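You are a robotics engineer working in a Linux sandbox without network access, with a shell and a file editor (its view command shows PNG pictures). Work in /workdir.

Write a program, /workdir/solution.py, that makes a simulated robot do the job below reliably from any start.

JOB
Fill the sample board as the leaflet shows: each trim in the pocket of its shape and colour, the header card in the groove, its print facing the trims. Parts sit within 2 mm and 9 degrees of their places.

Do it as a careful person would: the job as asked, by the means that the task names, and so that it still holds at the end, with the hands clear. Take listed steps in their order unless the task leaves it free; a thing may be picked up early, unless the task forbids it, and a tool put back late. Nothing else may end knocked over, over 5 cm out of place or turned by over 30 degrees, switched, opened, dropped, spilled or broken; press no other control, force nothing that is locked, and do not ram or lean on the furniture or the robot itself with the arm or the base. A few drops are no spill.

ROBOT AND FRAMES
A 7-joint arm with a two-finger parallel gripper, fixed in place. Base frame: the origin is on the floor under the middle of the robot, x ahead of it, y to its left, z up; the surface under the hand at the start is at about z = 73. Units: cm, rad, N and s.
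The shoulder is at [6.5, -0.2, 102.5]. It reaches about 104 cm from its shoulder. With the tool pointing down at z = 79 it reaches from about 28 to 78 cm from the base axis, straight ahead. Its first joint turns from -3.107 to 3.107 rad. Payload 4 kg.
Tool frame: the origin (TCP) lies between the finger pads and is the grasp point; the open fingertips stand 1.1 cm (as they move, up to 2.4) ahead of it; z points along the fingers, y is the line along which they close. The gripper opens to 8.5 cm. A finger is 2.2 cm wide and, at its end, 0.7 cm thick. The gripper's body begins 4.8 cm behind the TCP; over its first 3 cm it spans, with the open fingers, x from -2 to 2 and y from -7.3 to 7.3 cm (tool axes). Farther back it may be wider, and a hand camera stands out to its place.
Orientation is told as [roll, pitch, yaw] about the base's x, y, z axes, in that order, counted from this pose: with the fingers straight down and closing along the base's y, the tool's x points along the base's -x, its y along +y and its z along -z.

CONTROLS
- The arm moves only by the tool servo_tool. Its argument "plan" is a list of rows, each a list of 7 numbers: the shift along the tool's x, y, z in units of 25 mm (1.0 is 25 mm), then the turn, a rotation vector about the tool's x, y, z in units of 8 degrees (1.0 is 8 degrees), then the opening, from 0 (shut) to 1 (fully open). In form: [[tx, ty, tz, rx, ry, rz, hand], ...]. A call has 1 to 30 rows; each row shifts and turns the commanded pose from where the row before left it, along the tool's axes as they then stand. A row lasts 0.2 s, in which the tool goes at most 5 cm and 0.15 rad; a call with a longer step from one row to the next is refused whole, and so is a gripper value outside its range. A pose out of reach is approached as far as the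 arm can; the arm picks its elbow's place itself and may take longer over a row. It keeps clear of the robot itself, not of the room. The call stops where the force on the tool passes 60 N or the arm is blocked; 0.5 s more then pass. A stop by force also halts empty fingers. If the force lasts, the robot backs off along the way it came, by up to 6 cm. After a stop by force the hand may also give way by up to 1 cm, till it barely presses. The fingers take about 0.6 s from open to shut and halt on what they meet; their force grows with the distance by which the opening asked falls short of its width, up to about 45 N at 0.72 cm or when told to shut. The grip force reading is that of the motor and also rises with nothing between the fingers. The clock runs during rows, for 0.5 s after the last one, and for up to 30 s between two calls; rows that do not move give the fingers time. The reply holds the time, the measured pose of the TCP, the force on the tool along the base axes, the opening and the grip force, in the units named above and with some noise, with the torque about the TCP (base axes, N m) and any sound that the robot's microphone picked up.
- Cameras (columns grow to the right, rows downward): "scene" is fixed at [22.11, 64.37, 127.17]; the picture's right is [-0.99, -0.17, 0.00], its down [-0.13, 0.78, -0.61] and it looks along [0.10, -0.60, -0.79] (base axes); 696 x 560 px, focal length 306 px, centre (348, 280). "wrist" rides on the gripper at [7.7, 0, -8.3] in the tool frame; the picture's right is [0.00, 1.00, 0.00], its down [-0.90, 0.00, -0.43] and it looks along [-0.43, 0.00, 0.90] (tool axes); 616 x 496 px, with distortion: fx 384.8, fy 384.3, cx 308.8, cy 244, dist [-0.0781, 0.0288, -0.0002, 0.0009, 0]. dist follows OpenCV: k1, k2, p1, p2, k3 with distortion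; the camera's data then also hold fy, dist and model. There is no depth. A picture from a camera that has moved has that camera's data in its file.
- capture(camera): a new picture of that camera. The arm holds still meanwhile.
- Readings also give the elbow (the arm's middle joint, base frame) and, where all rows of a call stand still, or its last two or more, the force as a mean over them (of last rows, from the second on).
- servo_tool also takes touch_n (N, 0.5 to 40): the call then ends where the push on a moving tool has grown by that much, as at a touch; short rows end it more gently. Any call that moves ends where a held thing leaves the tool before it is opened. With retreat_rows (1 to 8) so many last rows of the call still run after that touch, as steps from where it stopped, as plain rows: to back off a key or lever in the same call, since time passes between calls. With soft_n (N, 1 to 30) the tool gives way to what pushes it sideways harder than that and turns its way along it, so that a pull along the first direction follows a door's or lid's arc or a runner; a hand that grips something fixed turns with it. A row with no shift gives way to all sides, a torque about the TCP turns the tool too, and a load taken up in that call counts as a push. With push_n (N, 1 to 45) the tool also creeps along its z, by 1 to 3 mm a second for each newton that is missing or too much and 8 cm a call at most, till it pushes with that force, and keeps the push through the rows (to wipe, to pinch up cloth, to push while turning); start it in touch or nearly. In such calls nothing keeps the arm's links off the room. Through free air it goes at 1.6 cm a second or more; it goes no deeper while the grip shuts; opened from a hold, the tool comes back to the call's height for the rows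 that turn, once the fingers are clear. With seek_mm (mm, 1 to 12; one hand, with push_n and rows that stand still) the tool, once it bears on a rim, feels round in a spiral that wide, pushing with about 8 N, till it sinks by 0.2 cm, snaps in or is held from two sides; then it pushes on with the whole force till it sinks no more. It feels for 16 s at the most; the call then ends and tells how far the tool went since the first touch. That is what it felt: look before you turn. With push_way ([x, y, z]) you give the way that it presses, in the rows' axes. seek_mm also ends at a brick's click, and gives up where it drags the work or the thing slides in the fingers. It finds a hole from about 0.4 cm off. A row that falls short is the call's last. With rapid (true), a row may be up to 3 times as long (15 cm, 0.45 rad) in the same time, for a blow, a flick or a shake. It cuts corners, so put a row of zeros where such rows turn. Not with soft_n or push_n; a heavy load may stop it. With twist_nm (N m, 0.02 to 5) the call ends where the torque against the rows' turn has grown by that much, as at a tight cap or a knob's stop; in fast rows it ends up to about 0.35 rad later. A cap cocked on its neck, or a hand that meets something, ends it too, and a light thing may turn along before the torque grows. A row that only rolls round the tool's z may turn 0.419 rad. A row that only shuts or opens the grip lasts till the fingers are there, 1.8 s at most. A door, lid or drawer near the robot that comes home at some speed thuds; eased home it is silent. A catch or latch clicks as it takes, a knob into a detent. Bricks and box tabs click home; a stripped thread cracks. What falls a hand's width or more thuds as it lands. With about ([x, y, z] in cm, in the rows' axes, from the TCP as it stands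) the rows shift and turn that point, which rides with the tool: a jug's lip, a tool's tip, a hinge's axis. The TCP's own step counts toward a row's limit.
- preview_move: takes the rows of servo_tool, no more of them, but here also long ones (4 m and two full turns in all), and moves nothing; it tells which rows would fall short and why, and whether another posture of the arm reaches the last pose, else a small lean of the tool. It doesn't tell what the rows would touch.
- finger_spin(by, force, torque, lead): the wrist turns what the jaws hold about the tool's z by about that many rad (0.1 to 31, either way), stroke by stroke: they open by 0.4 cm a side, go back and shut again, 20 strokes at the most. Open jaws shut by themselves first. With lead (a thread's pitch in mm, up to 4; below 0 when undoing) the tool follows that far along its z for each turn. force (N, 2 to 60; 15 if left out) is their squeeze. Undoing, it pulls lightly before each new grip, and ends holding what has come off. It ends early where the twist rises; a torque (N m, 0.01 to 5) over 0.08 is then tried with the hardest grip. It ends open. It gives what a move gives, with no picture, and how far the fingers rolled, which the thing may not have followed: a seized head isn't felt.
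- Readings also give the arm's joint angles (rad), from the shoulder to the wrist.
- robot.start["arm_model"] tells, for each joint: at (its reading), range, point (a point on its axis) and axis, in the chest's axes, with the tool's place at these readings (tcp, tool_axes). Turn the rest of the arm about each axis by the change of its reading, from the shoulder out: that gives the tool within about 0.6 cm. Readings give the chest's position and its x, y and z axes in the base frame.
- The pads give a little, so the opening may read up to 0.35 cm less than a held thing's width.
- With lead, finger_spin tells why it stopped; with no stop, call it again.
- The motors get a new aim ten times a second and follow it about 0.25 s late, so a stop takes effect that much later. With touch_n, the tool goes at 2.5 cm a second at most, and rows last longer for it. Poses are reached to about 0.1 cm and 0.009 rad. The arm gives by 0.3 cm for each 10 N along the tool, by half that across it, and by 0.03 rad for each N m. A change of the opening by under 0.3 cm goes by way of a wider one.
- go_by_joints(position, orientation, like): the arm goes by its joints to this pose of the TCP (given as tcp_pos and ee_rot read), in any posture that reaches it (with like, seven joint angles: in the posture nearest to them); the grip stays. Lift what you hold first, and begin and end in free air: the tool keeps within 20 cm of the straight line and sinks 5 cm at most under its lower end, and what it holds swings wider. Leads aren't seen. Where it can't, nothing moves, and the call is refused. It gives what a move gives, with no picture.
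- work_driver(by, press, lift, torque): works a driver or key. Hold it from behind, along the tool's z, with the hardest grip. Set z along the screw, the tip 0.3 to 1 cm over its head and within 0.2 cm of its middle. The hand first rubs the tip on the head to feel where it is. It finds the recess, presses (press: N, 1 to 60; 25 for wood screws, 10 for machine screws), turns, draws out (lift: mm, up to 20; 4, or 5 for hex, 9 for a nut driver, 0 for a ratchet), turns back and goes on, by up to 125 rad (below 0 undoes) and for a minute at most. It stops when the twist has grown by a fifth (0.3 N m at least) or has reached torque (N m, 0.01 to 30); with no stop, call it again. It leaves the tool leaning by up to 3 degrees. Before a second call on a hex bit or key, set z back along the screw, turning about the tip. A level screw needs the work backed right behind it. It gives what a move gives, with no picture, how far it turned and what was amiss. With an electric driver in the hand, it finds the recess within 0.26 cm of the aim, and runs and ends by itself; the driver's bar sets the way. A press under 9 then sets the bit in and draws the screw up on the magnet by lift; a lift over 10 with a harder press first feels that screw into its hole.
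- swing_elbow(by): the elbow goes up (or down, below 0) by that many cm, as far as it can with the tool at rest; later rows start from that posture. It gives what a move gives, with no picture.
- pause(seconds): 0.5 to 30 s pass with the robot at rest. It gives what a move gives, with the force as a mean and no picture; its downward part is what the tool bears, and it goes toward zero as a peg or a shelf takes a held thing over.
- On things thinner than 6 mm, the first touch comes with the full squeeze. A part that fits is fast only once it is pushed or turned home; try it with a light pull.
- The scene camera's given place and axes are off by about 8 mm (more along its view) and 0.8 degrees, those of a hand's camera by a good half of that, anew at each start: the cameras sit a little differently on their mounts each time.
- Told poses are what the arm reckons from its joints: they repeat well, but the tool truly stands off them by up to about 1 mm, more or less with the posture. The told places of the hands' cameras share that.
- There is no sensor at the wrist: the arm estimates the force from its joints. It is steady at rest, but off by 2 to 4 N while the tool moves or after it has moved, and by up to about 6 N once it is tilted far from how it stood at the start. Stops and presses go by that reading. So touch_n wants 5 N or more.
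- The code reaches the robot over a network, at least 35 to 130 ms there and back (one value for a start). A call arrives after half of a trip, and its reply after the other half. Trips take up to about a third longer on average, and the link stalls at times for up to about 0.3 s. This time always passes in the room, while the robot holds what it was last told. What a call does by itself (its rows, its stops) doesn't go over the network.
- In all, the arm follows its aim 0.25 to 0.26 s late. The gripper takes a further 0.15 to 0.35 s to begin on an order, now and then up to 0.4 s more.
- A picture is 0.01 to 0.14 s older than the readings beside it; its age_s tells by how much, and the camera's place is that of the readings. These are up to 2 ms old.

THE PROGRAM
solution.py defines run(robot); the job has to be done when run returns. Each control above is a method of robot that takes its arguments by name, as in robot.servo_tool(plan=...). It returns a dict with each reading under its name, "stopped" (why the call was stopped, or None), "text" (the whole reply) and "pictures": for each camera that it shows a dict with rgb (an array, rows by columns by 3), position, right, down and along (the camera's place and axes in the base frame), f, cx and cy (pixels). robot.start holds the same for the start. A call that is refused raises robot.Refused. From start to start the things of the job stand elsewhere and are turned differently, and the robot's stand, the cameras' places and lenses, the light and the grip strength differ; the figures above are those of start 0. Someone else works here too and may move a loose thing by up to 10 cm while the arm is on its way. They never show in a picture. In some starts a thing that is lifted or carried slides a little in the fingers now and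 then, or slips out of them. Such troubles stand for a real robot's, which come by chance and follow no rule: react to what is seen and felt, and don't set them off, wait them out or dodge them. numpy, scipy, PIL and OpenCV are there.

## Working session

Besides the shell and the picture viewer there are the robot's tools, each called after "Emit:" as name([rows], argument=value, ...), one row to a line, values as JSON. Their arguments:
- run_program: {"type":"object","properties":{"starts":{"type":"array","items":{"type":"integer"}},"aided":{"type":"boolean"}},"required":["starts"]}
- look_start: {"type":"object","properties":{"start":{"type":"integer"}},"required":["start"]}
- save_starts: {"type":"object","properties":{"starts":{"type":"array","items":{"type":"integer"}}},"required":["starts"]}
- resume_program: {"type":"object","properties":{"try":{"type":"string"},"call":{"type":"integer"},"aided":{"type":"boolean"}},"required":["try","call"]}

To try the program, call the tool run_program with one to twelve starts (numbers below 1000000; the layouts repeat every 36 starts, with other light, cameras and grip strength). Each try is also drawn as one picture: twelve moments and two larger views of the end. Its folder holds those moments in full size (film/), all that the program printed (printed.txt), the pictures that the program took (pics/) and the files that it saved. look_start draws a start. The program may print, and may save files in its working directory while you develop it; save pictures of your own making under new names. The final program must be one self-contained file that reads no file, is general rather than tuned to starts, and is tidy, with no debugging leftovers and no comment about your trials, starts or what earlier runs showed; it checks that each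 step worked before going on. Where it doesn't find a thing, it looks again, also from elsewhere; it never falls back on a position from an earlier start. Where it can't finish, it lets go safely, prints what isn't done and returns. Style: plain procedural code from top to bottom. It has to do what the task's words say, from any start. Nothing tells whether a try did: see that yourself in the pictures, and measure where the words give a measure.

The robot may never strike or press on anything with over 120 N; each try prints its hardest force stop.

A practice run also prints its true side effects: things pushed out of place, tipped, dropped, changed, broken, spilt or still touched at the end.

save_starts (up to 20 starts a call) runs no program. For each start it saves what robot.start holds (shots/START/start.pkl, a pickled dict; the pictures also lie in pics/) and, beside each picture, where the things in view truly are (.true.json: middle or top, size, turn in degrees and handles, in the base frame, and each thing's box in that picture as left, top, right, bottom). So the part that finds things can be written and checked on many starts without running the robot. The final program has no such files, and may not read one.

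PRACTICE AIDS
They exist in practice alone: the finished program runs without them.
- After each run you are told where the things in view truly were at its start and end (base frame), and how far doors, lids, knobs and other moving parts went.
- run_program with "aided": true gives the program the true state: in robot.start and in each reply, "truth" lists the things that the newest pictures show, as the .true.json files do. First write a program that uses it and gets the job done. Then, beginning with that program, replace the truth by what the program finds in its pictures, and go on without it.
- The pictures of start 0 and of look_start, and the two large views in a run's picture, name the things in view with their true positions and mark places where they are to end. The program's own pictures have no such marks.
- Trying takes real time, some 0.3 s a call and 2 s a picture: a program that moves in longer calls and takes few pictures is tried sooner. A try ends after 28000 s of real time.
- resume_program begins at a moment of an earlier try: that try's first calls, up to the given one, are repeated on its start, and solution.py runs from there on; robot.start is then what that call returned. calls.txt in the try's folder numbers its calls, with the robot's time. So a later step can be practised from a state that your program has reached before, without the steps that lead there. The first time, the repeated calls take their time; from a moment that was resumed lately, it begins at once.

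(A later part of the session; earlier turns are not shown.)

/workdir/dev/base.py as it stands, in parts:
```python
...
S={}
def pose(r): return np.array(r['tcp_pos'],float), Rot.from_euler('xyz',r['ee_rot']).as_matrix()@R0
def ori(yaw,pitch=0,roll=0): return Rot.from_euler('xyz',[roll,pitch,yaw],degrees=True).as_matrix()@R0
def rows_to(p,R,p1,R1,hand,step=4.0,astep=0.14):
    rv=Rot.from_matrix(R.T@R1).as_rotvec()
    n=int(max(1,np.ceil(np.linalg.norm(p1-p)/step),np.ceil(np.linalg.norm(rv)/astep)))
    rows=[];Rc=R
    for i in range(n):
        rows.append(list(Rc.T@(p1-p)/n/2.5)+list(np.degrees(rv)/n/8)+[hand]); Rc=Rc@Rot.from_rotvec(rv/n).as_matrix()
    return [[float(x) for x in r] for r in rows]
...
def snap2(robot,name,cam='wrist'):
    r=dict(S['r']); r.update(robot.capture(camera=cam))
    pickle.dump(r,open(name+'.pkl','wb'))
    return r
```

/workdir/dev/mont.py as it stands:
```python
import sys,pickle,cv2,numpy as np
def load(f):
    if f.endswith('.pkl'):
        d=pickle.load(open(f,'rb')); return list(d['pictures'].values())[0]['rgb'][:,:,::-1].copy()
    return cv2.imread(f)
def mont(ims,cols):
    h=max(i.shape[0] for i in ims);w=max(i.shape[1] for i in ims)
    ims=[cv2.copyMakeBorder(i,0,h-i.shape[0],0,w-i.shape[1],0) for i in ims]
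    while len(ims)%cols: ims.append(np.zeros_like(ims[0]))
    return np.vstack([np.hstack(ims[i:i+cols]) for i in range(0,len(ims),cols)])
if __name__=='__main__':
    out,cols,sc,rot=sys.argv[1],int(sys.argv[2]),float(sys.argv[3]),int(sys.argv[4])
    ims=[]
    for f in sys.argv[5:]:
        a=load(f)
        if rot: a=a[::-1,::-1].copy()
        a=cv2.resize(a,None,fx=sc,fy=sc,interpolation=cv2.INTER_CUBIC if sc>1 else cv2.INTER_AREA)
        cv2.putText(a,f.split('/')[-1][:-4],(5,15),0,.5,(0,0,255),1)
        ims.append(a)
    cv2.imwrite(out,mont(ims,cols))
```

```bash
cd /workdir/runs/004_start3; head -95 printed.txt | cut -c1-150; python3 ../../dev/mont.py ../../v/a.png 3 1 0 f10.pkl f06.pkl f04.pkl f03.pkl f02.pkl f00.pkl
python3 - <<'EOF'
import sys;sys.path.insert(0,'/workdir/dev')
from mont import *
ims=[]
for t in ('be','dr','tw','bu'):
    for k in (0,1,2,3,4,5):
        a=load(f'{t}{k}.pkl')[244-80:244+80,308-80:308+80][::-1,::-1]
        ims.append(cv2.resize(a,None,fx=2,fy=2,interpolation=cv2.INTER_CUBIC))
cv2.imwrite('/workdir/v/b.png',mont(ims,6))
EOF
```

```text
move [39.87 -0.6  93.28] err [-0.01  0.03 -0.04] [0.005 0.001 0.004] None t 1.4 F [-1.0, 0.4, 1.5] op 8.53 0.0 []
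[-0.833, 0.412, -1.068, 1.99, 0.428, 0.988, 2.527] [6.109, -1.396]
move [48.19 -2.06 90.72] err [-0.02 -0.03  0.1 ] [-0.    -0.001 -0.008] None t 2.8 F [-0.4, 2.2, 0.5] op 8.53 0.0 []
[-0.51, 0.89, -0.864, 1.337, 0.447, 1.588, 2.601] [6.283, -0.873]
move [43.31  0.51 87.86] err [-0.01 -0.05  0.01] [-0.001 -0.003  0.002] None t 4.6 F [0.1, 0.7, -0.2] op 8.53 0.0 []
[-0.518, 0.487, -0.724, 1.984, 0.438, 0.827, 1.817] [6.283, -2.094]
move [45.    0.27 86.06] err [-0.02 -0.01 -0.06] [-0.002  0.002  0.003] None t 6.4 F [-0.7, -0.2, 0.8] op 8.53 0.1 []
[-0.356, 0.504, -0.499, 1.955, 0.342, 0.77, 1.232] [5.76, -2.618]
move [45.   -4.72 93.72] err [0.1  0.07 0.06] [-0.003 -0.     0.002] None t 7.8 F [0.0, -0.4, 1.9] op 8.53 0.0 []
[-0.942, 0.56, -0.77, 1.759, -0.047, 1.066, 1.833] [5.934, -2.443]
move [50.11  3.61 90.46] err [-0.01 -0.01 -0.06] [-0.002 -0.004  0.001] None t 10.2 F [-0.4, 0.1, 1.9] op 8.53 0.0 []
[-0.044, 0.579, -0.304, 1.592, 0.283, 1.155, 0.424] [4.712, -3.316]
move [46.34 -1.5  85.16] err [-0.12 -0.02  0.05] [ 0.005  0.004 -0.002] None t 12.0 F [0.2, -0.6, -0.4] op 8.53 0.0 []
[-0.143, 0.49, -0.134, 1.932, 0.087, 0.728, -0.044] [4.189, -4.189]
move [43.28 -1.5  91.94] err [0.05 0.07 0.08] [-0.002  0.002 -0.004] None t 13.3 F [1.0, 0.7, -0.7] op 8.53 0.0 []
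[-0.215, 0.138, -0.176, 2.26, 0.03, 0.398, 0.016] [4.363, -4.363]
move [48.68 -5.18 93.28] err [ 0.02 -0.02 -0.03] [ 0.002 -0.002  0.002] None t 15.3 F [-1.1, 0.6, 0.6] op 8.53 0.1 []
[-0.105, 0.401, 0.031, 1.74, -0.019, 0.997, -0.641] [3.491, -4.887]
move [45.   -3.27 86.06] err [ 0.02 -0.05 -0.06] [-0.     0.002  0.003] None t 17.1 F [1.6, -0.5, 0.1] op 8.53 0.0 []
[0.072, 0.45, 0.216, 1.969, -0.138, 0.738, -1.34] [2.793, -5.76]
move [45.    0.22 91.94] err [-0.05 -0.03 -0.04] [ 0.002 -0.004 -0.004] None t 18.4 F [0.1, -0.8, 0.9] op 8.53 0.0 []
[0.562, 0.41, 0.401, 1.885, 0.227, 0.953, -1.899] [2.618, -5.934]
move [51.93 -1.5  96.89] err [-0.01  0.12  0.05] [-0.002  0.002 -0.002] None t 21.4 F [0.0, 0.0, 0.2] op 8.53 0.1 []
[-0.054, 0.426, -0.035, 1.567, 0.017, 1.15, 0.016] [4.014, -4.014]
move [45.    7.09 89.77] err [-0.06  0.01 -0.03] [-0.003  0.001  0.011] None t 24.5 F [-0.7, 1.1, 0.2] op 8.53 0.1 []
[0.127, 0.476, -0.339, 1.836, 0.464, 1.021, 0.86] [5.585, -2.967]
real 14.5490243434906
move [45.  -1.5 86. ] err [ 0.03 -0.01  0.07] [-0.002  0.    -0.005] None t 25.7 F [-1.1, 0.2, 1.6] op 8.53 0.1 []
1 8.53 0.0 [44.99, -1.59, 86.02] [0.004, 0.003, -1.578] 26.9
0.8 6.81 0.0 [44.99, -1.59, 86.02] [0.004, 0.003, -1.578] 28.5
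0.6 5.12 0.2 [44.99, -1.59, 86.02] [0.004, 0.003, -1.578] 30.1
0.5 4.21 0.0 [44.99, -1.59, 86.02] [0.004, 0.003, -1.578] 31.8
0.4 3.41 0.1 [44.99, -1.59, 86.02] [0.004, 0.003, -1.578] 33.4
0.3 2.52 0.1 [44.99, -1.59, 86.02] [0.004, 0.003, -1.578] 35.1
0.2 1.72 0.1 [44.99, -1.59, 86.02] [0.004, 0.003, -1.578] 36.7
0.1 0.81 0.0 [44.99, -1.59, 86.02] [0.004, 0.003, -1.578] 38.4
0 0.0 17.3 [44.99, -1.59, 86.02] [0.004, 0.003, -1.578] 39.8
small steps
0.02 [44.99, -1.59, 86.02] [0.004, 0.003, -1.578] [0.5, -0.5, 0.9]
0.02 [44.99, -1.59, 86.02] [0.004, 0.003, -1.578] [0.5, -0.3, 0.9]
0.02 [44.97, -1.52, 86.03] [0.004, 0.003, -1.578] [1.5, -0.3, 1.2]
0.02 [44.99, -1.55, 86.03] [0.004, 0.003, -1.578] [1.8, 0.2, 1.4]
0.02 [44.99, -1.55, 86.03] [0.004, 0.003, -1.578] [1.6, 0.3, 1.4]
0.02 [44.95, -1.42, 86.0] [0.004, 0.003, -1.578] [0.9, 0.5, 1.5]
-0.05 [44.97, -1.46, 86.01] [0.004, 0.003, -1.578] [0.1, 1.1, 1.1]
-0.05 [44.97, -1.46, 86.0] [0.004, 0.003, -1.578] [0.2, 1.2, 1.1]
-0.05 [45.03, -1.63, 86.03] [0.004, 0.003, -1.578] [0.5, 1.5, 1.4]
-0.05 [45.02, -1.62, 86.02] [0.004, 0.003, -1.578] [0.6, 1.6, 1.3]
0.1 [45.02, -1.62, 86.03] [0.004, 0.003, -1.578] [0.6, 1.5, 1.3]
0.1 [44.98, -1.48, 86.01] [0.004, 0.003, -1.578] [-0.3, 0.8, 1.2]
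0.1 [44.93, -1.32, 86.01] [0.004, 0.003, -1.578] [-0.3, 0.3, 1.6]
-0.3 [45.02, -1.63, 86.04] [0.004, 0.005, -1.579] [-0.5, 0.0, 1.9]
0.3 [44.95, -1.29, 86.02] [0.004, 0.003, -1.578] [-0.5, -1.0, 1.2]
1 [44.96, -0.42, 86.03] [0.004, 0.003, -1.578] [0.6, -0.1, 0.3]
-1 [44.94, -1.31, 85.93] [0.004, 0.005, -1.578] [0.3, -0.6, 0.4]
0 [44.95, -1.3, 85.93] [0.004, 0.003, -1.578] [0.4, -0.6, 0.4]
0 [44.95, -1.3, 85.93] [0.004, 0.003, -1.578] [0.7, -0.6, 0.5]
corrections
move [47  0 85] err [ 0.04 -0.1   0.06] [-0.003  0.002 -0.   ] None t 55.9 F [0.8, -1.8, 0.3] op 8.53 0.1 []
move [47  0 85] err [ 0.    0.11 -0.01] [-0.003 -0.     0.002] None t 56.7 F [0.7, -0.8, -0.5] op 8.53 0.1 []
move [47  0 85] err [ 0.04 -0.06  0.01] [-0.003  0.    -0.   ] None t 57.5 F [1.2, 0.4, -0.5] op 8.53 0.1 []
move [47  0 85] err [-0.07 -0.03 -0.01] [ 0.009  0.002 -0.   ] None t 58.2 F [1.4, 0.0, 0.0] op 8.53 0.1 []
move [47  0 85] err [0.01 0.07 0.  ] [-0.004 -0.     0.002] None t 59.0 F [0.3, 0.1, 0.9] op 8.53 0.1 []
move [47  0 85] err [ 0.05  0.02 -0.03] [-0.004  0.    -0.   ] None t 59.8 F [-0.4, 0.1, 1.0] op 8.53 0.1 []
move [47  0 84] err [-0.06 -0.    0.03] [ 0.005 -0.005 -0.   ] None t 61.1 F [-0.7, 0.1, 1.9] op 8.53 0.1 []
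move [47  0 83] err [ 0.01 -0.03 -0.05] [ 0.002  0.007 -0.   ] None t 62.7 F [0.6, 0.3, 1.0] op 8.53 0.0 []
move [47  0 82] err [ 0.   -0.    0.03] [-0.002  0.002 -0.   ] None t 64.0 F [-0.6, 0.4, 1.4] op 8.53 0.1 []
move [47  0 81] err [ 0.02  0.04 -0.02] [-0.003  0.002 -0.   ] None t 65.6 F [0.1, 0.4, 2.3] op 8.53 0.3 []
move [44.4 18.4 86.4] err [-0.01  0.    0.01] [ 0.005 -0.009 -0.001] None t 67.8 F [0.8, 0.1, -0.3] op 8.53 0.0 []
move [45.22 18.4  80.54] err [-0.02 -0.06 -0.  ] [ 0.     0.002 -0.002] None t 69.1 F [-0.8, 0.4, 1.7] op 8.53 0.0 []
move [43.06 18.4  80.45] err [0.06 0.02 0.02] [-0.004  0.002 -0.001] None t 70.7 F [-1.0, 0.2, 0.9] op 8.53 0.1 []
move [44.98 17.82 80.54] err [-0.02  0.08  0.07] [ 0.002 -0.002  0.001] None t 72.7 F [-0.6, 0.4, 1.5] op 8.53 0.1 []
move [44.4  17.58 80.54] err [-0.04 -0.06 -0.04] [ 0.002  0.003 -0.003] None t 74.5 F [0.4, -0.6, 0.8] op 8.53 0.2 []
move [44.4  19.74 80.45] err [ 0.06 -0.06 -0.01] [ 0.    -0.003 -0.   ] None t 75.8 F [-0.7, -0.1, 0.5] op 8.53 0.0 []
move [44.4  15.08 81.62] err [-0.06  0.07 -0.  ] [-0.003  0.002  0.003] None t 77.6 F [0.0, 0.0, 1.1] op 8.53 0.0 []
move [43.58 18.4  80.54] err [-0.01  0.    0.02] [-0.002 -0.004 -0.   ] None t 80.7 F [0.4, -0.1, 1.2] op 8.53 0.1 []
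move [44.4 18.4 86.4] err [ 0.07 -0.06  0.  ] [0.003 0.003 0.004] None t 83.7 F [0.4, -0.2, 0.1] op 8.53 0.1 []
move [31.3 20.  86.4] err [-0.06  0.03  0.  ] [ 0.004  0.    -0.   ] None t 85.9 F [0.2, -0.8, 0.3] op 8.53 0.1 []
move [32.12 20.   80.54] err [ 0.05  0.01 -0.05] [-0.001  0.004 -0.002] None t 87.2 F [0.3, 0.1, 0.9] op 8.53 0.1 []
move [29.96 20.   80.45] err [-0.04 -0.06  0.13] [-0.003 -0.002  0.001] None t 89.2 F [0.8, 1.2, 0.9] op 8.53 0.1 []
move [31.88 19.42 80.54] err [ 0.04  0.1  -0.02] [ 0.002 -0.005  0.   ] None t 91.4 F [0.6, -0.3, 1.1] op 8.53 0.0 []
move [31.3  19.18 80.54] err [ 0.01 -0.02  0.01] [ 0.     0.002 -0.002] None t 93.3 F [0.0, 0.8, 1.6] op 8.53 0.0 []
move [31.3  21.34 80.45] err [ 0.02 -0.04 -0.03] [ 0.002 -0.002  0.002] None t 94.5 F [-0.2, -0.3, -0.4] op 8.53 0.0 []
move [31.3  16.68 81.62] err [-0.02  0.01 -0.04] [-0.003 -0.002 -0.001] None t 96.7 F [0.6, -1.6, 2.7] op 8.53 0.1 []
move [30.48 20.   80.54] err [0.03 0.02 0.05] [-0.     0.005  0.002] None t 99.9 F [0.9, -0.1, 0.6] op 8.53 0.1 []
move [31.3 20.  86.4] err [-0.02  0.   -0.11] [-0.002 -0.004 -0.004] None t 102.9 F [0.3, -0.5, 0.1] op 8.53 0.0 []
move [28.1 13.8 86.3] err [ 0.   -0.06  0.02] [0.004 0.003 0.006] None t 105.1 F [0.9, 0.9, 0.1] op 8.53 0.1 []
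move [28.92 13.8  80.44] err [-0.03  0.05 -0.04] [-0.002  0.002 -0.004] None t 106.5 F [-0.1, 1.1, 1.5] op 8.53 0.1 []
move [26.76 13.8  80.35] err [1.41 0.02 0.06] [ 0.     0.218 -0.003] None t 107.9 F [0.2, 0.0, 0.3] op 8.53 0.0 []
move [28.68 13.22 80.44] err [-0.06  0.05 -0.07] [-0.004 -0.001 -0.006] None t 109.7 F [-0.3, 0.4, 1.3] op 8.53 0.0 []
move [28.1  12.98 80.44] err [ 0.02 -0.03  0.11] [ 0.004 -0.002  0.004] None t 111.6 F [1.2, -0.7, -0.3] op 8.53 0.0 []
move [28.1  15.14 80.35] err [ 0.03 -0.06 -0.03] [ 0.002  0.004 -0.002] None t 112.9 F [0.0, 1.3, 0.6] op 8.53 0.0 []
move [28.1  10.48 81.52] err [0.06 0.05 0.01] [-0.003  0.002  0.007] None t 118.2 F [-0.2, 0.9, 1.7] op 8.53 0.1 []
move [27.28 13.8  80.44] err [ 0.9  -3.29  1.08] [ 0.337 -0.338  1.531] None t 119.0 F [1.0, 0.2, 1.9] op 8.53 0.1 []
move [28.1 13.8 86.3] err [ 0.05  0.1  -0.03] [-0.005  0.002  0.004] None t 120.7 F [-0.4, -0.7, -0.2] op 8.53 0.0 []
```

View /workdir/v/a.png

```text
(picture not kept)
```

View /workdir/v/b.png

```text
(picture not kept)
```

```bash
cd /workdir/runs/004_start3; python3 - <<'EOF'
import sys;sys.path.insert(0,'/workdir/dev')
from mont import *
import glob
seen={}
for f in [f'b{k:02d}' for k in range(13)]+['f10','f00']+[f'{t}{k}' for t in ('be','dr','tw','bu') for k in range(7)]:
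    d=pickle.load(open(f+'.pkl','rb'))
    for t in d['truth']:
        key=(tuple(t['centre']),t['yaw'])
        if seen.get(t['name'])!=key:
            if t['name'] in seen or t['name'].split()[0] not in ('red','green','blue','yellow'): print(f,d['time'],t)
            seen[t['name']]=key
a=load('b06.pkl');b=load('../003_start3/a2.pkl')
ims=[cv2.resize(b[120:360,60:380],None,fx=3,fy=3,interpolation=cv2.INTER_CUBIC),cv2.resize(a[0:240,60:380],None,fx=3,fy=3,interpolation=cv2.INTER_CUBIC)]
top=mont(ims,2)
ims=[]
for k in (0,1,2,3,4,5):
    d=pickle.load(open(f'be{k}.pkl','rb'));t=[t for t in d['truth'] if t['name']=='yellow bell end'][0];c=d['pictures']['wrist']
    q=np.array(t['centre'])-c['position'];u=int(c['cx']+c['f']*q@c['right']/(q@c['along']));v=int(c['cy']+c['f']*q@c['down']/(q@c['along']))
    ims.append(cv2.resize(load(f'be{k}.pkl')[v-53:v+53,u-53-15:u+53-15][::-1,::-1],(320,320),interpolation=cv2.INTER_CUBIC))
cv2.imwrite('/workdir/v/b.png',np.vstack([top,mont(ims,6)]))
for s in range(0,24,4):
    c=pickle.load(open(f'/workdir/shots/{s}/start.pkl','rb'))['pictures']['wrist'];print(c['f'],c['fy'],c['cx'],c['cy'],c['dist'])
EOF
```

```text
b01 2.8 {'name': 'header card', 'centre': [61.6, -3.8, 76.5], 'size': [14.0, 0.3, 5.5], 'yaw': -93.0, 'tilt': 0, 'foot_top_z': [73.8, 79.3]}
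be0 69.1 {'name': 'yellow bell end', 'centre': [47.2, 13.1, 74.4], 'size': [1.5, 1.5, 2.0], 'yaw': -18.0, 'tilt': 0, 'foot_top_z': [73.4, 75.4]}
be1 70.7 {'name': 'yellow bell end', 'centre': [47.3, 12.8, 74.4], 'size': [1.5, 1.5, 2.0], 'yaw': -18.0, 'tilt': 0, 'foot_top_z': [73.4, 75.4]}
384.8 384.3 308.8 244.0 [-0.0781  0.0288 -0.0002  0.0009  0.    ]
384.8 384.3 308.8 244.0 [-0.0781  0.0288 -0.0002  0.0009  0.    ]
384.8 384.3 308.8 244.0 [-0.0781  0.0288 -0.0002  0.0009  0.    ]
384.8 384.3 308.8 244.0 [-0.0781  0.0288 -0.0002  0.0009  0.    ]
384.8 384.3 308.8 244.0 [-0.0781  0.0288 -0.0002  0.0009  0.    ]
384.8 384.3 308.8 244.0 [-0.0781  0.0288 -0.0002  0.0009  0.    ]
```

View /workdir/v/b.png

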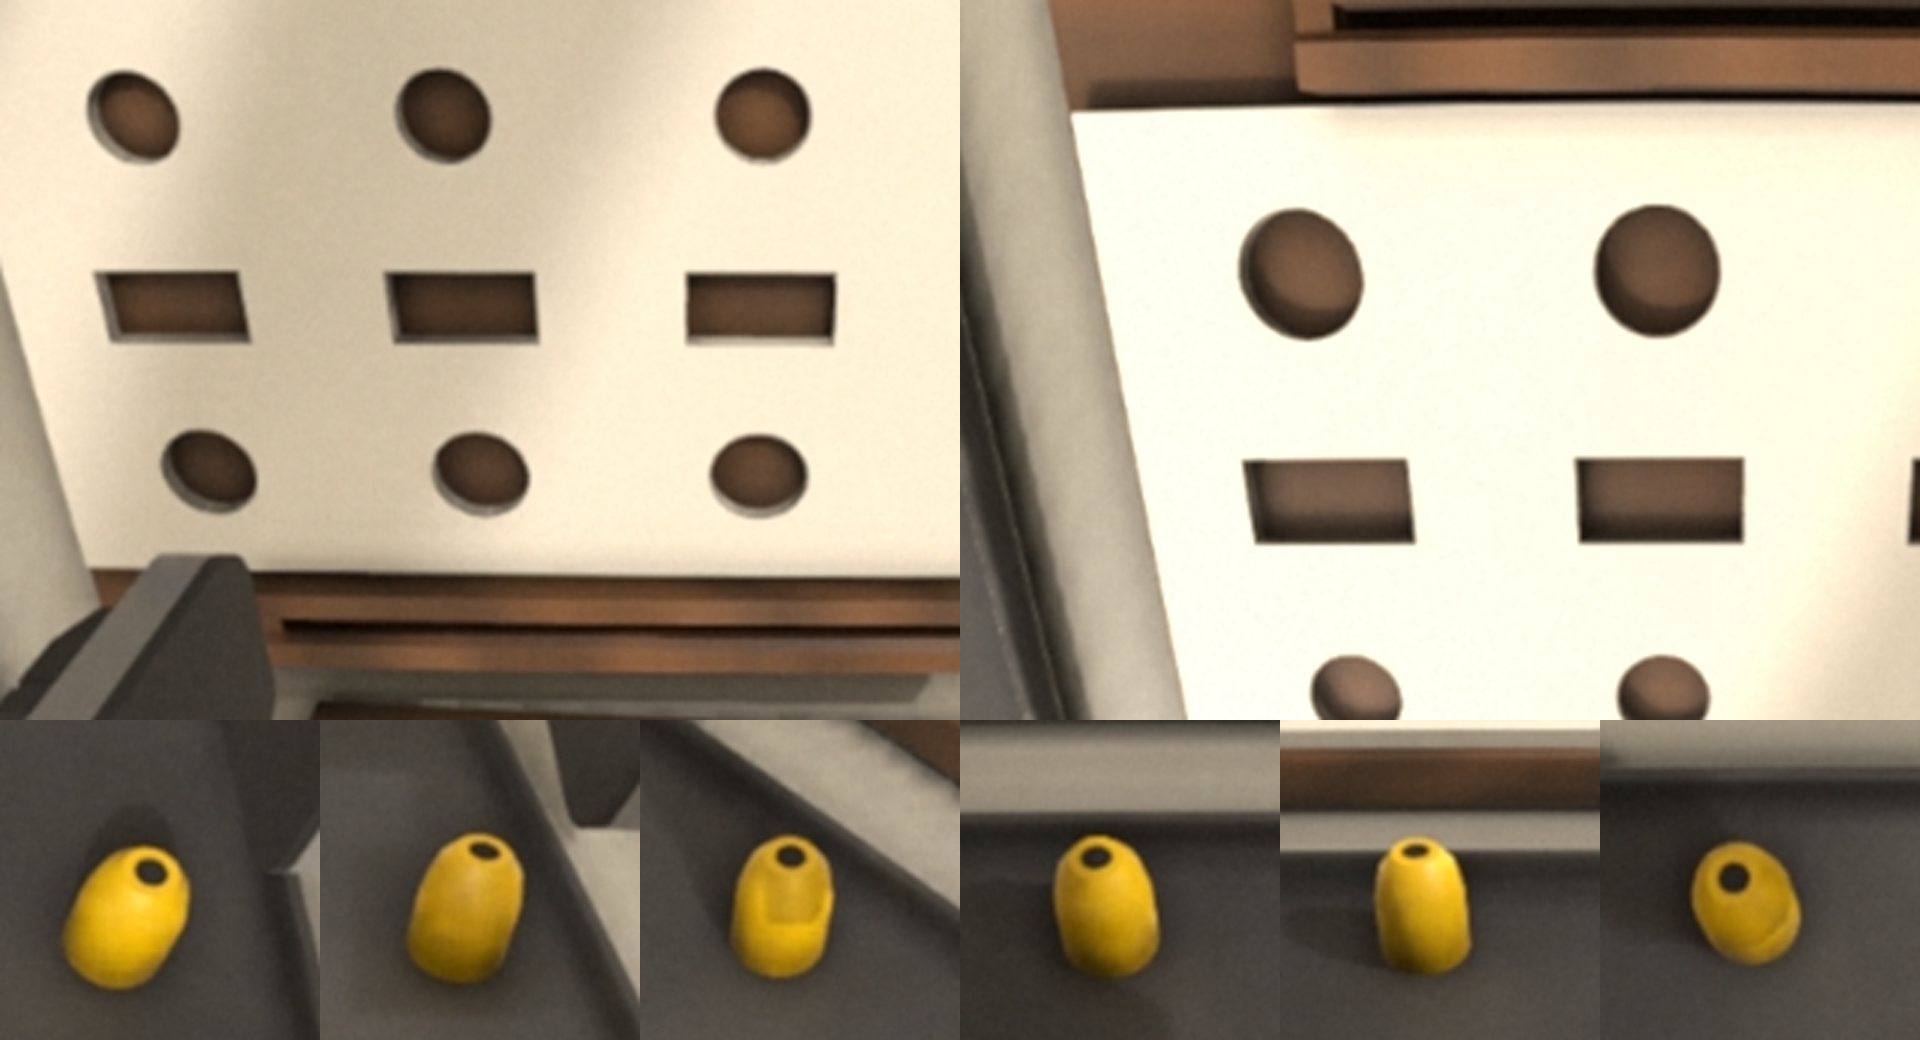

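```bash
cd /workdir; cat > dev/ba.py <<'EOF'
import sys;sys.path.insert(0,'/workdir/dev')
from base import *
from mont import mont
from scipy.optimize import least_squares
from scipy.ndimage import map_coordinates
def ld(f): 
    d=pickle.load(open(f,'rb')); return d['pictures']['wrist']
def cam(c,e):
    A=np.array([c['right'],c['down'],c['along']]).T
    u,_,vt=np.linalg.svd(A);A=u@vt
    return np.array(c['position'])+A@e[:3],A@Rot.from_rotvec(e[3:6]).as_matrix()
def proj(c,e,P):
    p,A=cam(c,e); q=(P-p)@A; x=q[...,0]/q[...,2];y=q[...,1]/q[...,2]
    k1,k2,p1,p2,k3=c['dist'];r=x*x+y*y
    ex=e[6:] if len(e)>6 else np.zeros(4)
    g=1+(k1+ex[3])*r+k2*r*r
    return np.stack([c['cx']+ex[1]+(c['f']+ex[0])*(x*g+2*p1*x*y+p2*(r+2*x*x)),c['cy']+ex[2]+(c['fy']+ex[0])*(y*g+p1*(r+2*y*y)+2*p2*x*y)],-1)
def back(c,e,uv,z):
    p,A=cam(c,e);K=np.array([[c['f'],0,c['cx']],[0,c['fy'],c['cy']],[0,0,1]])
    n=cv2.undistortPoints(np.array(uv,float).reshape(-1,1,2),K,np.array(c['dist'])).reshape(-1,2)
    d=np.c_[n,np.ones(len(n))]@A.T
    return p+d*((z-p[2])/d[:,2])[:,None]
if __name__=='__main__':
    c=ld('runs/004_start3/b04.pkl');e=np.zeros(6)
    g=c['rgb'][:,:,2];m=(g<120).astype(np.uint8)
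    n,l,st,ce=cv2.connectedComponentsWithStats(m)
    for i in range(1,n):
        if 100<st[i,4]<4000:
            v,u=np.nonzero(l==i);P=back(c,e,np.c_[u,v],74.5)
            X=-(P[:,1]+4);Y=P[:,0]-47.3
            print(np.round([X.mean(),Y.mean(),np.ptp(X),np.ptp(Y)],2),c['rgb'][v,u].mean(0).round())
EOF
python3 dev/ba.py
```

```text
[-14.22  17.4   12.34   0.53] [137. 126. 108.]
[-17.73 -19.     2.87   5.35] [136.  78.  67.]
[-8.6  -6.83  4.48  2.82] [113.  85.  64.]
[ -8.13 -17.24   5.47   7.57] [161. 140.  83.]
[-8.65 -9.28  3.93  0.71] [239.  88.  75.]
[-8.58  0.84  2.66  1.25] [86. 66. 50.]
[-8.6  -2.72  1.49  1.56] [95. 72. 53.]
[-8.56  4.39  1.81  1.81] [90. 69. 51.]
[-7.53 22.12  1.7   0.93] [214. 183. 106.]
[-5.63 21.59  1.61  1.27] [132. 150. 110.]
[-3.08 -6.85  4.53  2.82] [95. 70. 52.]
[-2.99 -9.31  3.99  0.8 ] [230. 182.  59.]
[-3.04  0.82  2.57  1.33] [86. 66. 49.]
[-3.08 -2.75  1.56  1.55] [93. 70. 50.]
[-3.07  4.38  1.8   1.81] [86. 66. 49.]
[ 2.39 -6.87  4.58  2.93] [83. 62. 45.]
[ 2.36 -9.33  3.96  0.81] [ 78. 130.  72.]
[2.45 0.81 2.68 1.34] [70. 54. 40.]
[2.46 4.36 1.89 1.81] [78. 60. 46.]
[ 2.45 -2.77  1.57  1.56] [76. 60. 47.]
[ 6.36 22.17  5.84  1.39] [93. 80. 69.]
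[ 7.97 -6.9   4.55  2.82] [93. 70. 52.]
[7.96 0.78 2.75 1.42] [80. 62. 47.]
[7.99 4.36 1.86 1.91] [69. 55. 42.]
[ 7.95 -2.8   1.53  1.5 ] [86. 66. 49.]
```

```bash
cd /workdir; cat > dev/ba2.py <<'EOF'
from ba import *
fs=[f'runs/004_start3/b{k:02d}.pkl' for k in range(13)]+['runs/004_start3/f10.pkl']+[f'runs/003_start3/a{k}.pkl' for k in range(4)]
C=[ld(f) for f in fs]
def outline(g):
    pitch,yd,yt,yb,yk,dd,tw,th,bd,kw,kh=g[:11]
    P=[];N=[];I=[]
    for i in range(4):
        x=(i-1.5)*pitch
        for j,(y,d) in enumerate(((yd,dd),(yb,bd))):
            for a in np.arange(16)*np.pi/8:
                n=np.array([np.cos(a),np.sin(a)]);P.append([x,y]+n*d/2);N.append(n);I.append(j)
        for j,(y,w,h) in enumerate(((yt,tw,th),(yk,kw,kh))):
            for t in (-.6,-.2,.2,.6):
                for s in (-1,1):
                    P.append([x+t*w/2,y+s*h/2]);N.append([0,s]);P.append([x+s*w/2,y+t*h/2]);N.append([s,0]);I+=[j+2]*2
    return np.array(P),np.array(N,float),np.array(I)
def W(b,P):
    c,s=np.cos(b[2]),np.sin(b[2]);return np.stack([b[0]+c*P[:,0]-s*P[:,1],b[1]+s*P[:,0]+c*P[:,1],0*P[:,0]+b[3]],-1)
def edges(c,e,b,g,rng,lin):
    P,N,I=outline(g);u=proj(c,e,W(b,P));t=proj(c,e,W(b,P+.01*N[:,::-1]*[1,-1]))-u;o=proj(c,e,W(b,P+.01*N))-u
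    n=t[:,::-1]*[1,-1];n/=np.linalg.norm(n,axis=1)[:,None];n*=np.sign((n*o).sum(1))[:,None]
    im=(c['rgb'].astype(float).mean(2)/255)**lin
    s=np.arange(-rng-2,rng+2.01,.25);q=u[:,None]+s[None,:,None]*n[:,None]
    pr=map_coordinates(im,[q[...,1],q[...,0]],order=3,cval=np.nan)
    gr=pr[:,4:]-pr[:,:-4];ss=s[2:-2];gr=np.nan_to_num(gr);k=np.clip(gr.argmax(1),1,len(ss)-2);i=np.arange(len(k))
    a,m,d=gr[i,k-1],gr[i,k],gr[i,k+1];off=ss[k]+.25*np.clip(.5*(a-d)/np.minimum(a-2*m+d,-1e-6),-1,1)
    fing=(u[:,1]>295)&((u[:,0]<160)|(u[:,0]>425))
    ok=(m>.08)&~np.isnan(pr).any(1)&~fing&(pr[:,-1]>.55**lin)
    return ok,u+off[:,None]*n,n
def fit(lin,intr,fixz=None):
    g=np.array([5.5,4.9,1.3,-2.3,-6.4,1.9,2.7,1.4,1.6,4.6,2.9]);b=np.array([47.3,-4,-np.pi/2,74.5]);e=np.zeros(10);e[0]=.45;e[1]=-.2
    for rng in (9,7,4,2,2):
        E=[edges(c,e,b,g,rng,lin) for c in C]
        def res(x,split=False):
            P=W(x[10:14],outline(x[14:])[0])
            r=[((proj(c,x[:10],P[ok])-u[ok])*n[ok]).sum(1) for c,(ok,u,n) in zip(C,E)]
            if split: return r
            return np.concatenate(r+[(x[10:11]-47.3)*100,x[6:10]*(0 if intr else 1e4)]+([(x[14:]-g)*1000] if rng>5 else []))
        x=least_squares(res,np.r_[e,b,g],loss='soft_l1',f_scale=.5,x_scale='jac').x;e,b,g=x[:10],x[10:14],x[14:]
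    print('lin',lin,'e',e.round(4),'\nb',b.round(3),'\ng',g.round(3));print([round(float(np.median(abs(r))),2) for r in res(x,True)])
    return e,b,g,E
if __name__=='__main__':
    np.set_printoptions(suppress=True,linewidth=200)
    fit(2.2,False);fit(1,True);e,b,g,E=fit(1,False)
    P=outline(g)[0]
    for c,(ok,u,n) in zip(C,E):
        f=lambda x:((proj(c,e,W(b+x,P[ok]))-u[ok])*n[ok]).sum(1)
        s=least_squares(f,np.zeros(4),loss='soft_l1',f_scale=.3);print(s.x.round(3),np.median(abs(s.fun)).round(2),ok.sum())
    pickle.dump((e,b,g),open('dev/cal3.pkl','wb'))
EOF
cd /workdir; time python3 dev/ba2.py
```

```text
lin 2.2 e [ 0.4709  0.3972  0.4652  0.0036  0.0065 -0.0046  0.     -0.     -0.     -0.    ] 
b [47.3   -3.895 -1.569 74.62 ] 
g [ 5.418  4.96   1.447 -2.063 -6.074  1.933  2.749  1.439  1.652  4.556  2.845]
[0.29, 0.18, 0.32, 0.25, 0.27, 0.16, 0.47, 0.29, 0.08, 0.26, 0.3, 0.44, 0.17, 0.19, 0.29, 0.17, 0.29, 0.23]
lin 1 e [ 0.4755  0.3952  0.4624  0.0053  0.0043 -0.0043  0.229  -0.7749 -0.6765  0.0019] 
b [47.3   -3.896 -1.57  74.618] 
g [ 5.416  4.954  1.443 -2.061 -6.07   1.868  2.69   1.375  1.593  4.502  2.794]
[0.35, 0.16, 0.35, 0.3, 0.28, 0.17, 0.48, 0.28, 0.08, 0.33, 0.28, 0.44, 0.14, 0.22, 0.29, 0.22, 0.34, 0.23]
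lin 1 e [ 0.4783  0.3979  0.4761  0.0036  0.0062 -0.0046  0.     -0.     -0.     -0.    ] 
b [47.3   -3.896 -1.569 74.618] 
g [ 5.417  4.956  1.444 -2.06  -6.069  1.869  2.691  1.376  1.593  4.503  2.794]
[0.33, 0.16, 0.35, 0.33, 0.3, 0.17, 0.47, 0.3, 0.08, 0.31, 0.29, 0.46, 0.15, 0.22, 0.31, 0.22, 0.33, 0.24]
[0.014 0.026 0.    0.032] 0.09 256
[-0.012 -0.011 -0.001 -0.034] 0.08 244
[0.019 0.026 0.    0.026] 0.09 249
[-0.024  0.018  0.     0.05 ] 0.13 251
[-0.014 -0.027 -0.001 -0.037] 0.11 256
[-0.005 -0.003 -0.001  0.019] 0.07 251
[ 0.015  0.039 -0.001  0.032] 0.23 246
[-0.004 -0.033  0.001 -0.01 ] 0.09 250
[ 0.001  0.008  0.    -0.019] 0.07 256
[-0.008 -0.001 -0.001 -0.043] 0.16 242
[0.025 0.016 0.001 0.013] 0.09 256
[ 0.027 -0.038  0.    -0.045] 0.07 256
[-0.005 -0.003  0.    -0.026] 0.11 256
[ 0.007 -0.003  0.001  0.017] 0.13 254
[ 0.003 -0.045  0.    -0.094] 0.21 256
[ 0.012 -0.004 -0.     0.021] 0.1 256
[-0.003  0.027 -0.     0.018] 0.2 256
[-0.028 -0.012 -0.001 -0.065] 0.12 247
real	0m12.236s
user	0m19.716s
sys	0m0.104s
```

```bash
cd /workdir; cat >> dev/base.py <<'EOF'
def go(robot,p1,R1,hand,step=4.0,astep=0.14,still=1,quiet=False,**kw):
    p,R=S['cmd'];p1=np.array(p1,float)
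    rows=rows_to(p,R,p1,R1,hand/8.53,step,astep)+[[0,0,0,0,0,0,hand/8.53]]*still
    for i in range(0,len(rows),30):
        S['r']=robot.servo_tool(plan=rows[i:i+30],**kw)
        if S['r']['stopped']: break
    p,R=pose(S['r'])
    S['cmd']=(p,R) if S['r']['stopped'] or 'push_n' in kw else (p1,R1)
    if not quiet: print('go',np.round(p1,2),'err',np.round(p-p1,2),np.round(Rot.from_matrix(R@R1.T).as_rotvec(),3),S['r']['stopped'],'t',S['r']['time'],'F',S['r']['contact_force'],'op',S['r']['opening'],S['r']['finger_force'])
    return S['r']
def truth(robot,name,tag):
    r=snap2(robot,tag)
    for t in r['truth']:
        if t['name']==name: print('   truth',t['name'],t['centre'],t['yaw'],t['tilt']);return t
EOF
cat dev/base.py > solution.py; cat >> solution.py <<'EOF'
def run(robot):
    S['r']=robot.start;S['cmd']=pose(robot.start)
    R=ori(-90)
    go(robot,[33,-2,80],R,0)
    for i in range(3): go(robot,[33,-2,80],R,0)
    for w in (0,2.7,4.4):
        go(robot,[34,-1,76.3],R,w,still=3)
        r=go(robot,[34,-1,74.5],R,w,step=.1,touch_n=5,still=0)
        if w==0: print(r['text'])
        go(robot,S['cmd'][0],R,w,still=3)
        for k in range(3): go(robot,S['cmd'][0]+[0,0,.1],R,w,still=3)
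    go(robot,[34,-1,82],R,3)
    rng=np.random.default_rng(0)
    for step in (4,.5,.1):
        print('step',step)
        for i in range(3):
            p=np.array([50,-4,82])+rng.uniform(-1,1,3)*[5,5,1]
            go(robot,p,R,3);go(robot,p,R,3,still=4);go(robot,p-[0,0,1],R,3,step=step);go(robot,p-[0,0,1],R,3,still=4)
    T={t['name']:t for t in robot.start['truth']}
    col=dict(red=-8.1,yellow=-2.7,green=2.7,blue=8.1)
    for nm,row,w,tag in (('green drum lock',5,1.8,'d'),('red twin lock',1.5,2.6,'t'),('blue twin lock',1.5,1.3,'u'),('blue bell end',-2,1.5,'e'),('yellow buckle',-6,2.7,'k')):
        print('=====',nm)
        c=np.array(T[nm]['centre'])
        yaw=-30 if tag in 'de' else T[nm]['yaw']+(90 if tag=='t' else 0)
        yaw=(yaw+200)%180-200
        if tag=='e': yaw=-90
        R=ori(yaw)
        go(robot,[c[0],c[1],83],R,w+1.5,still=10);t=truth(robot,nm,tag+'0');c=np.array(t['centre'])
        z=t['foot_top_z'][0]+2.4+.7
        go(robot,[c[0],c[1],z],R,w+1.5,step=1.5);truth(robot,nm,tag+'1')
        r=go(robot,[c[0],c[1],z],R,0,still=4);truth(robot,nm,tag+'2')
        go(robot,[c[0],c[1],82],R,0,step=2);truth(robot,nm,tag+'3')
        R=ori(-180 if tag=='t' else 0 if tag in 'de' else -90)
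        p=np.array([47.25+row,-3.9-col[nm.split()[0]],74.6+3.1])
        go(robot,[p[0],p[1],82],R,0)
        go(robot,p+[0,0,.3],R,0,step=1.5);truth(robot,nm,tag+'4')
        r=go(robot,p-[0,0,.6],R,0,step=.1,touch_n=5);truth(robot,nm,tag+'5')
        if S['cmd'][0][2]>p[2]-.3:
            t0=time.time();r=go(robot,S['cmd'][0],S['cmd'][1],0,push_n=8,seek_mm=3);print(r['text'],time.time()-t0);truth(robot,nm,tag+'6')
        go(robot,*S['cmd'],w+.7,still=3);truth(robot,nm,tag+'7')
        go(robot,S['cmd'][0]+[0,0,5],S['cmd'][1],w+.7,step=1.5);truth(robot,nm,tag+'8')
EOF
```

```text
(no output)
```

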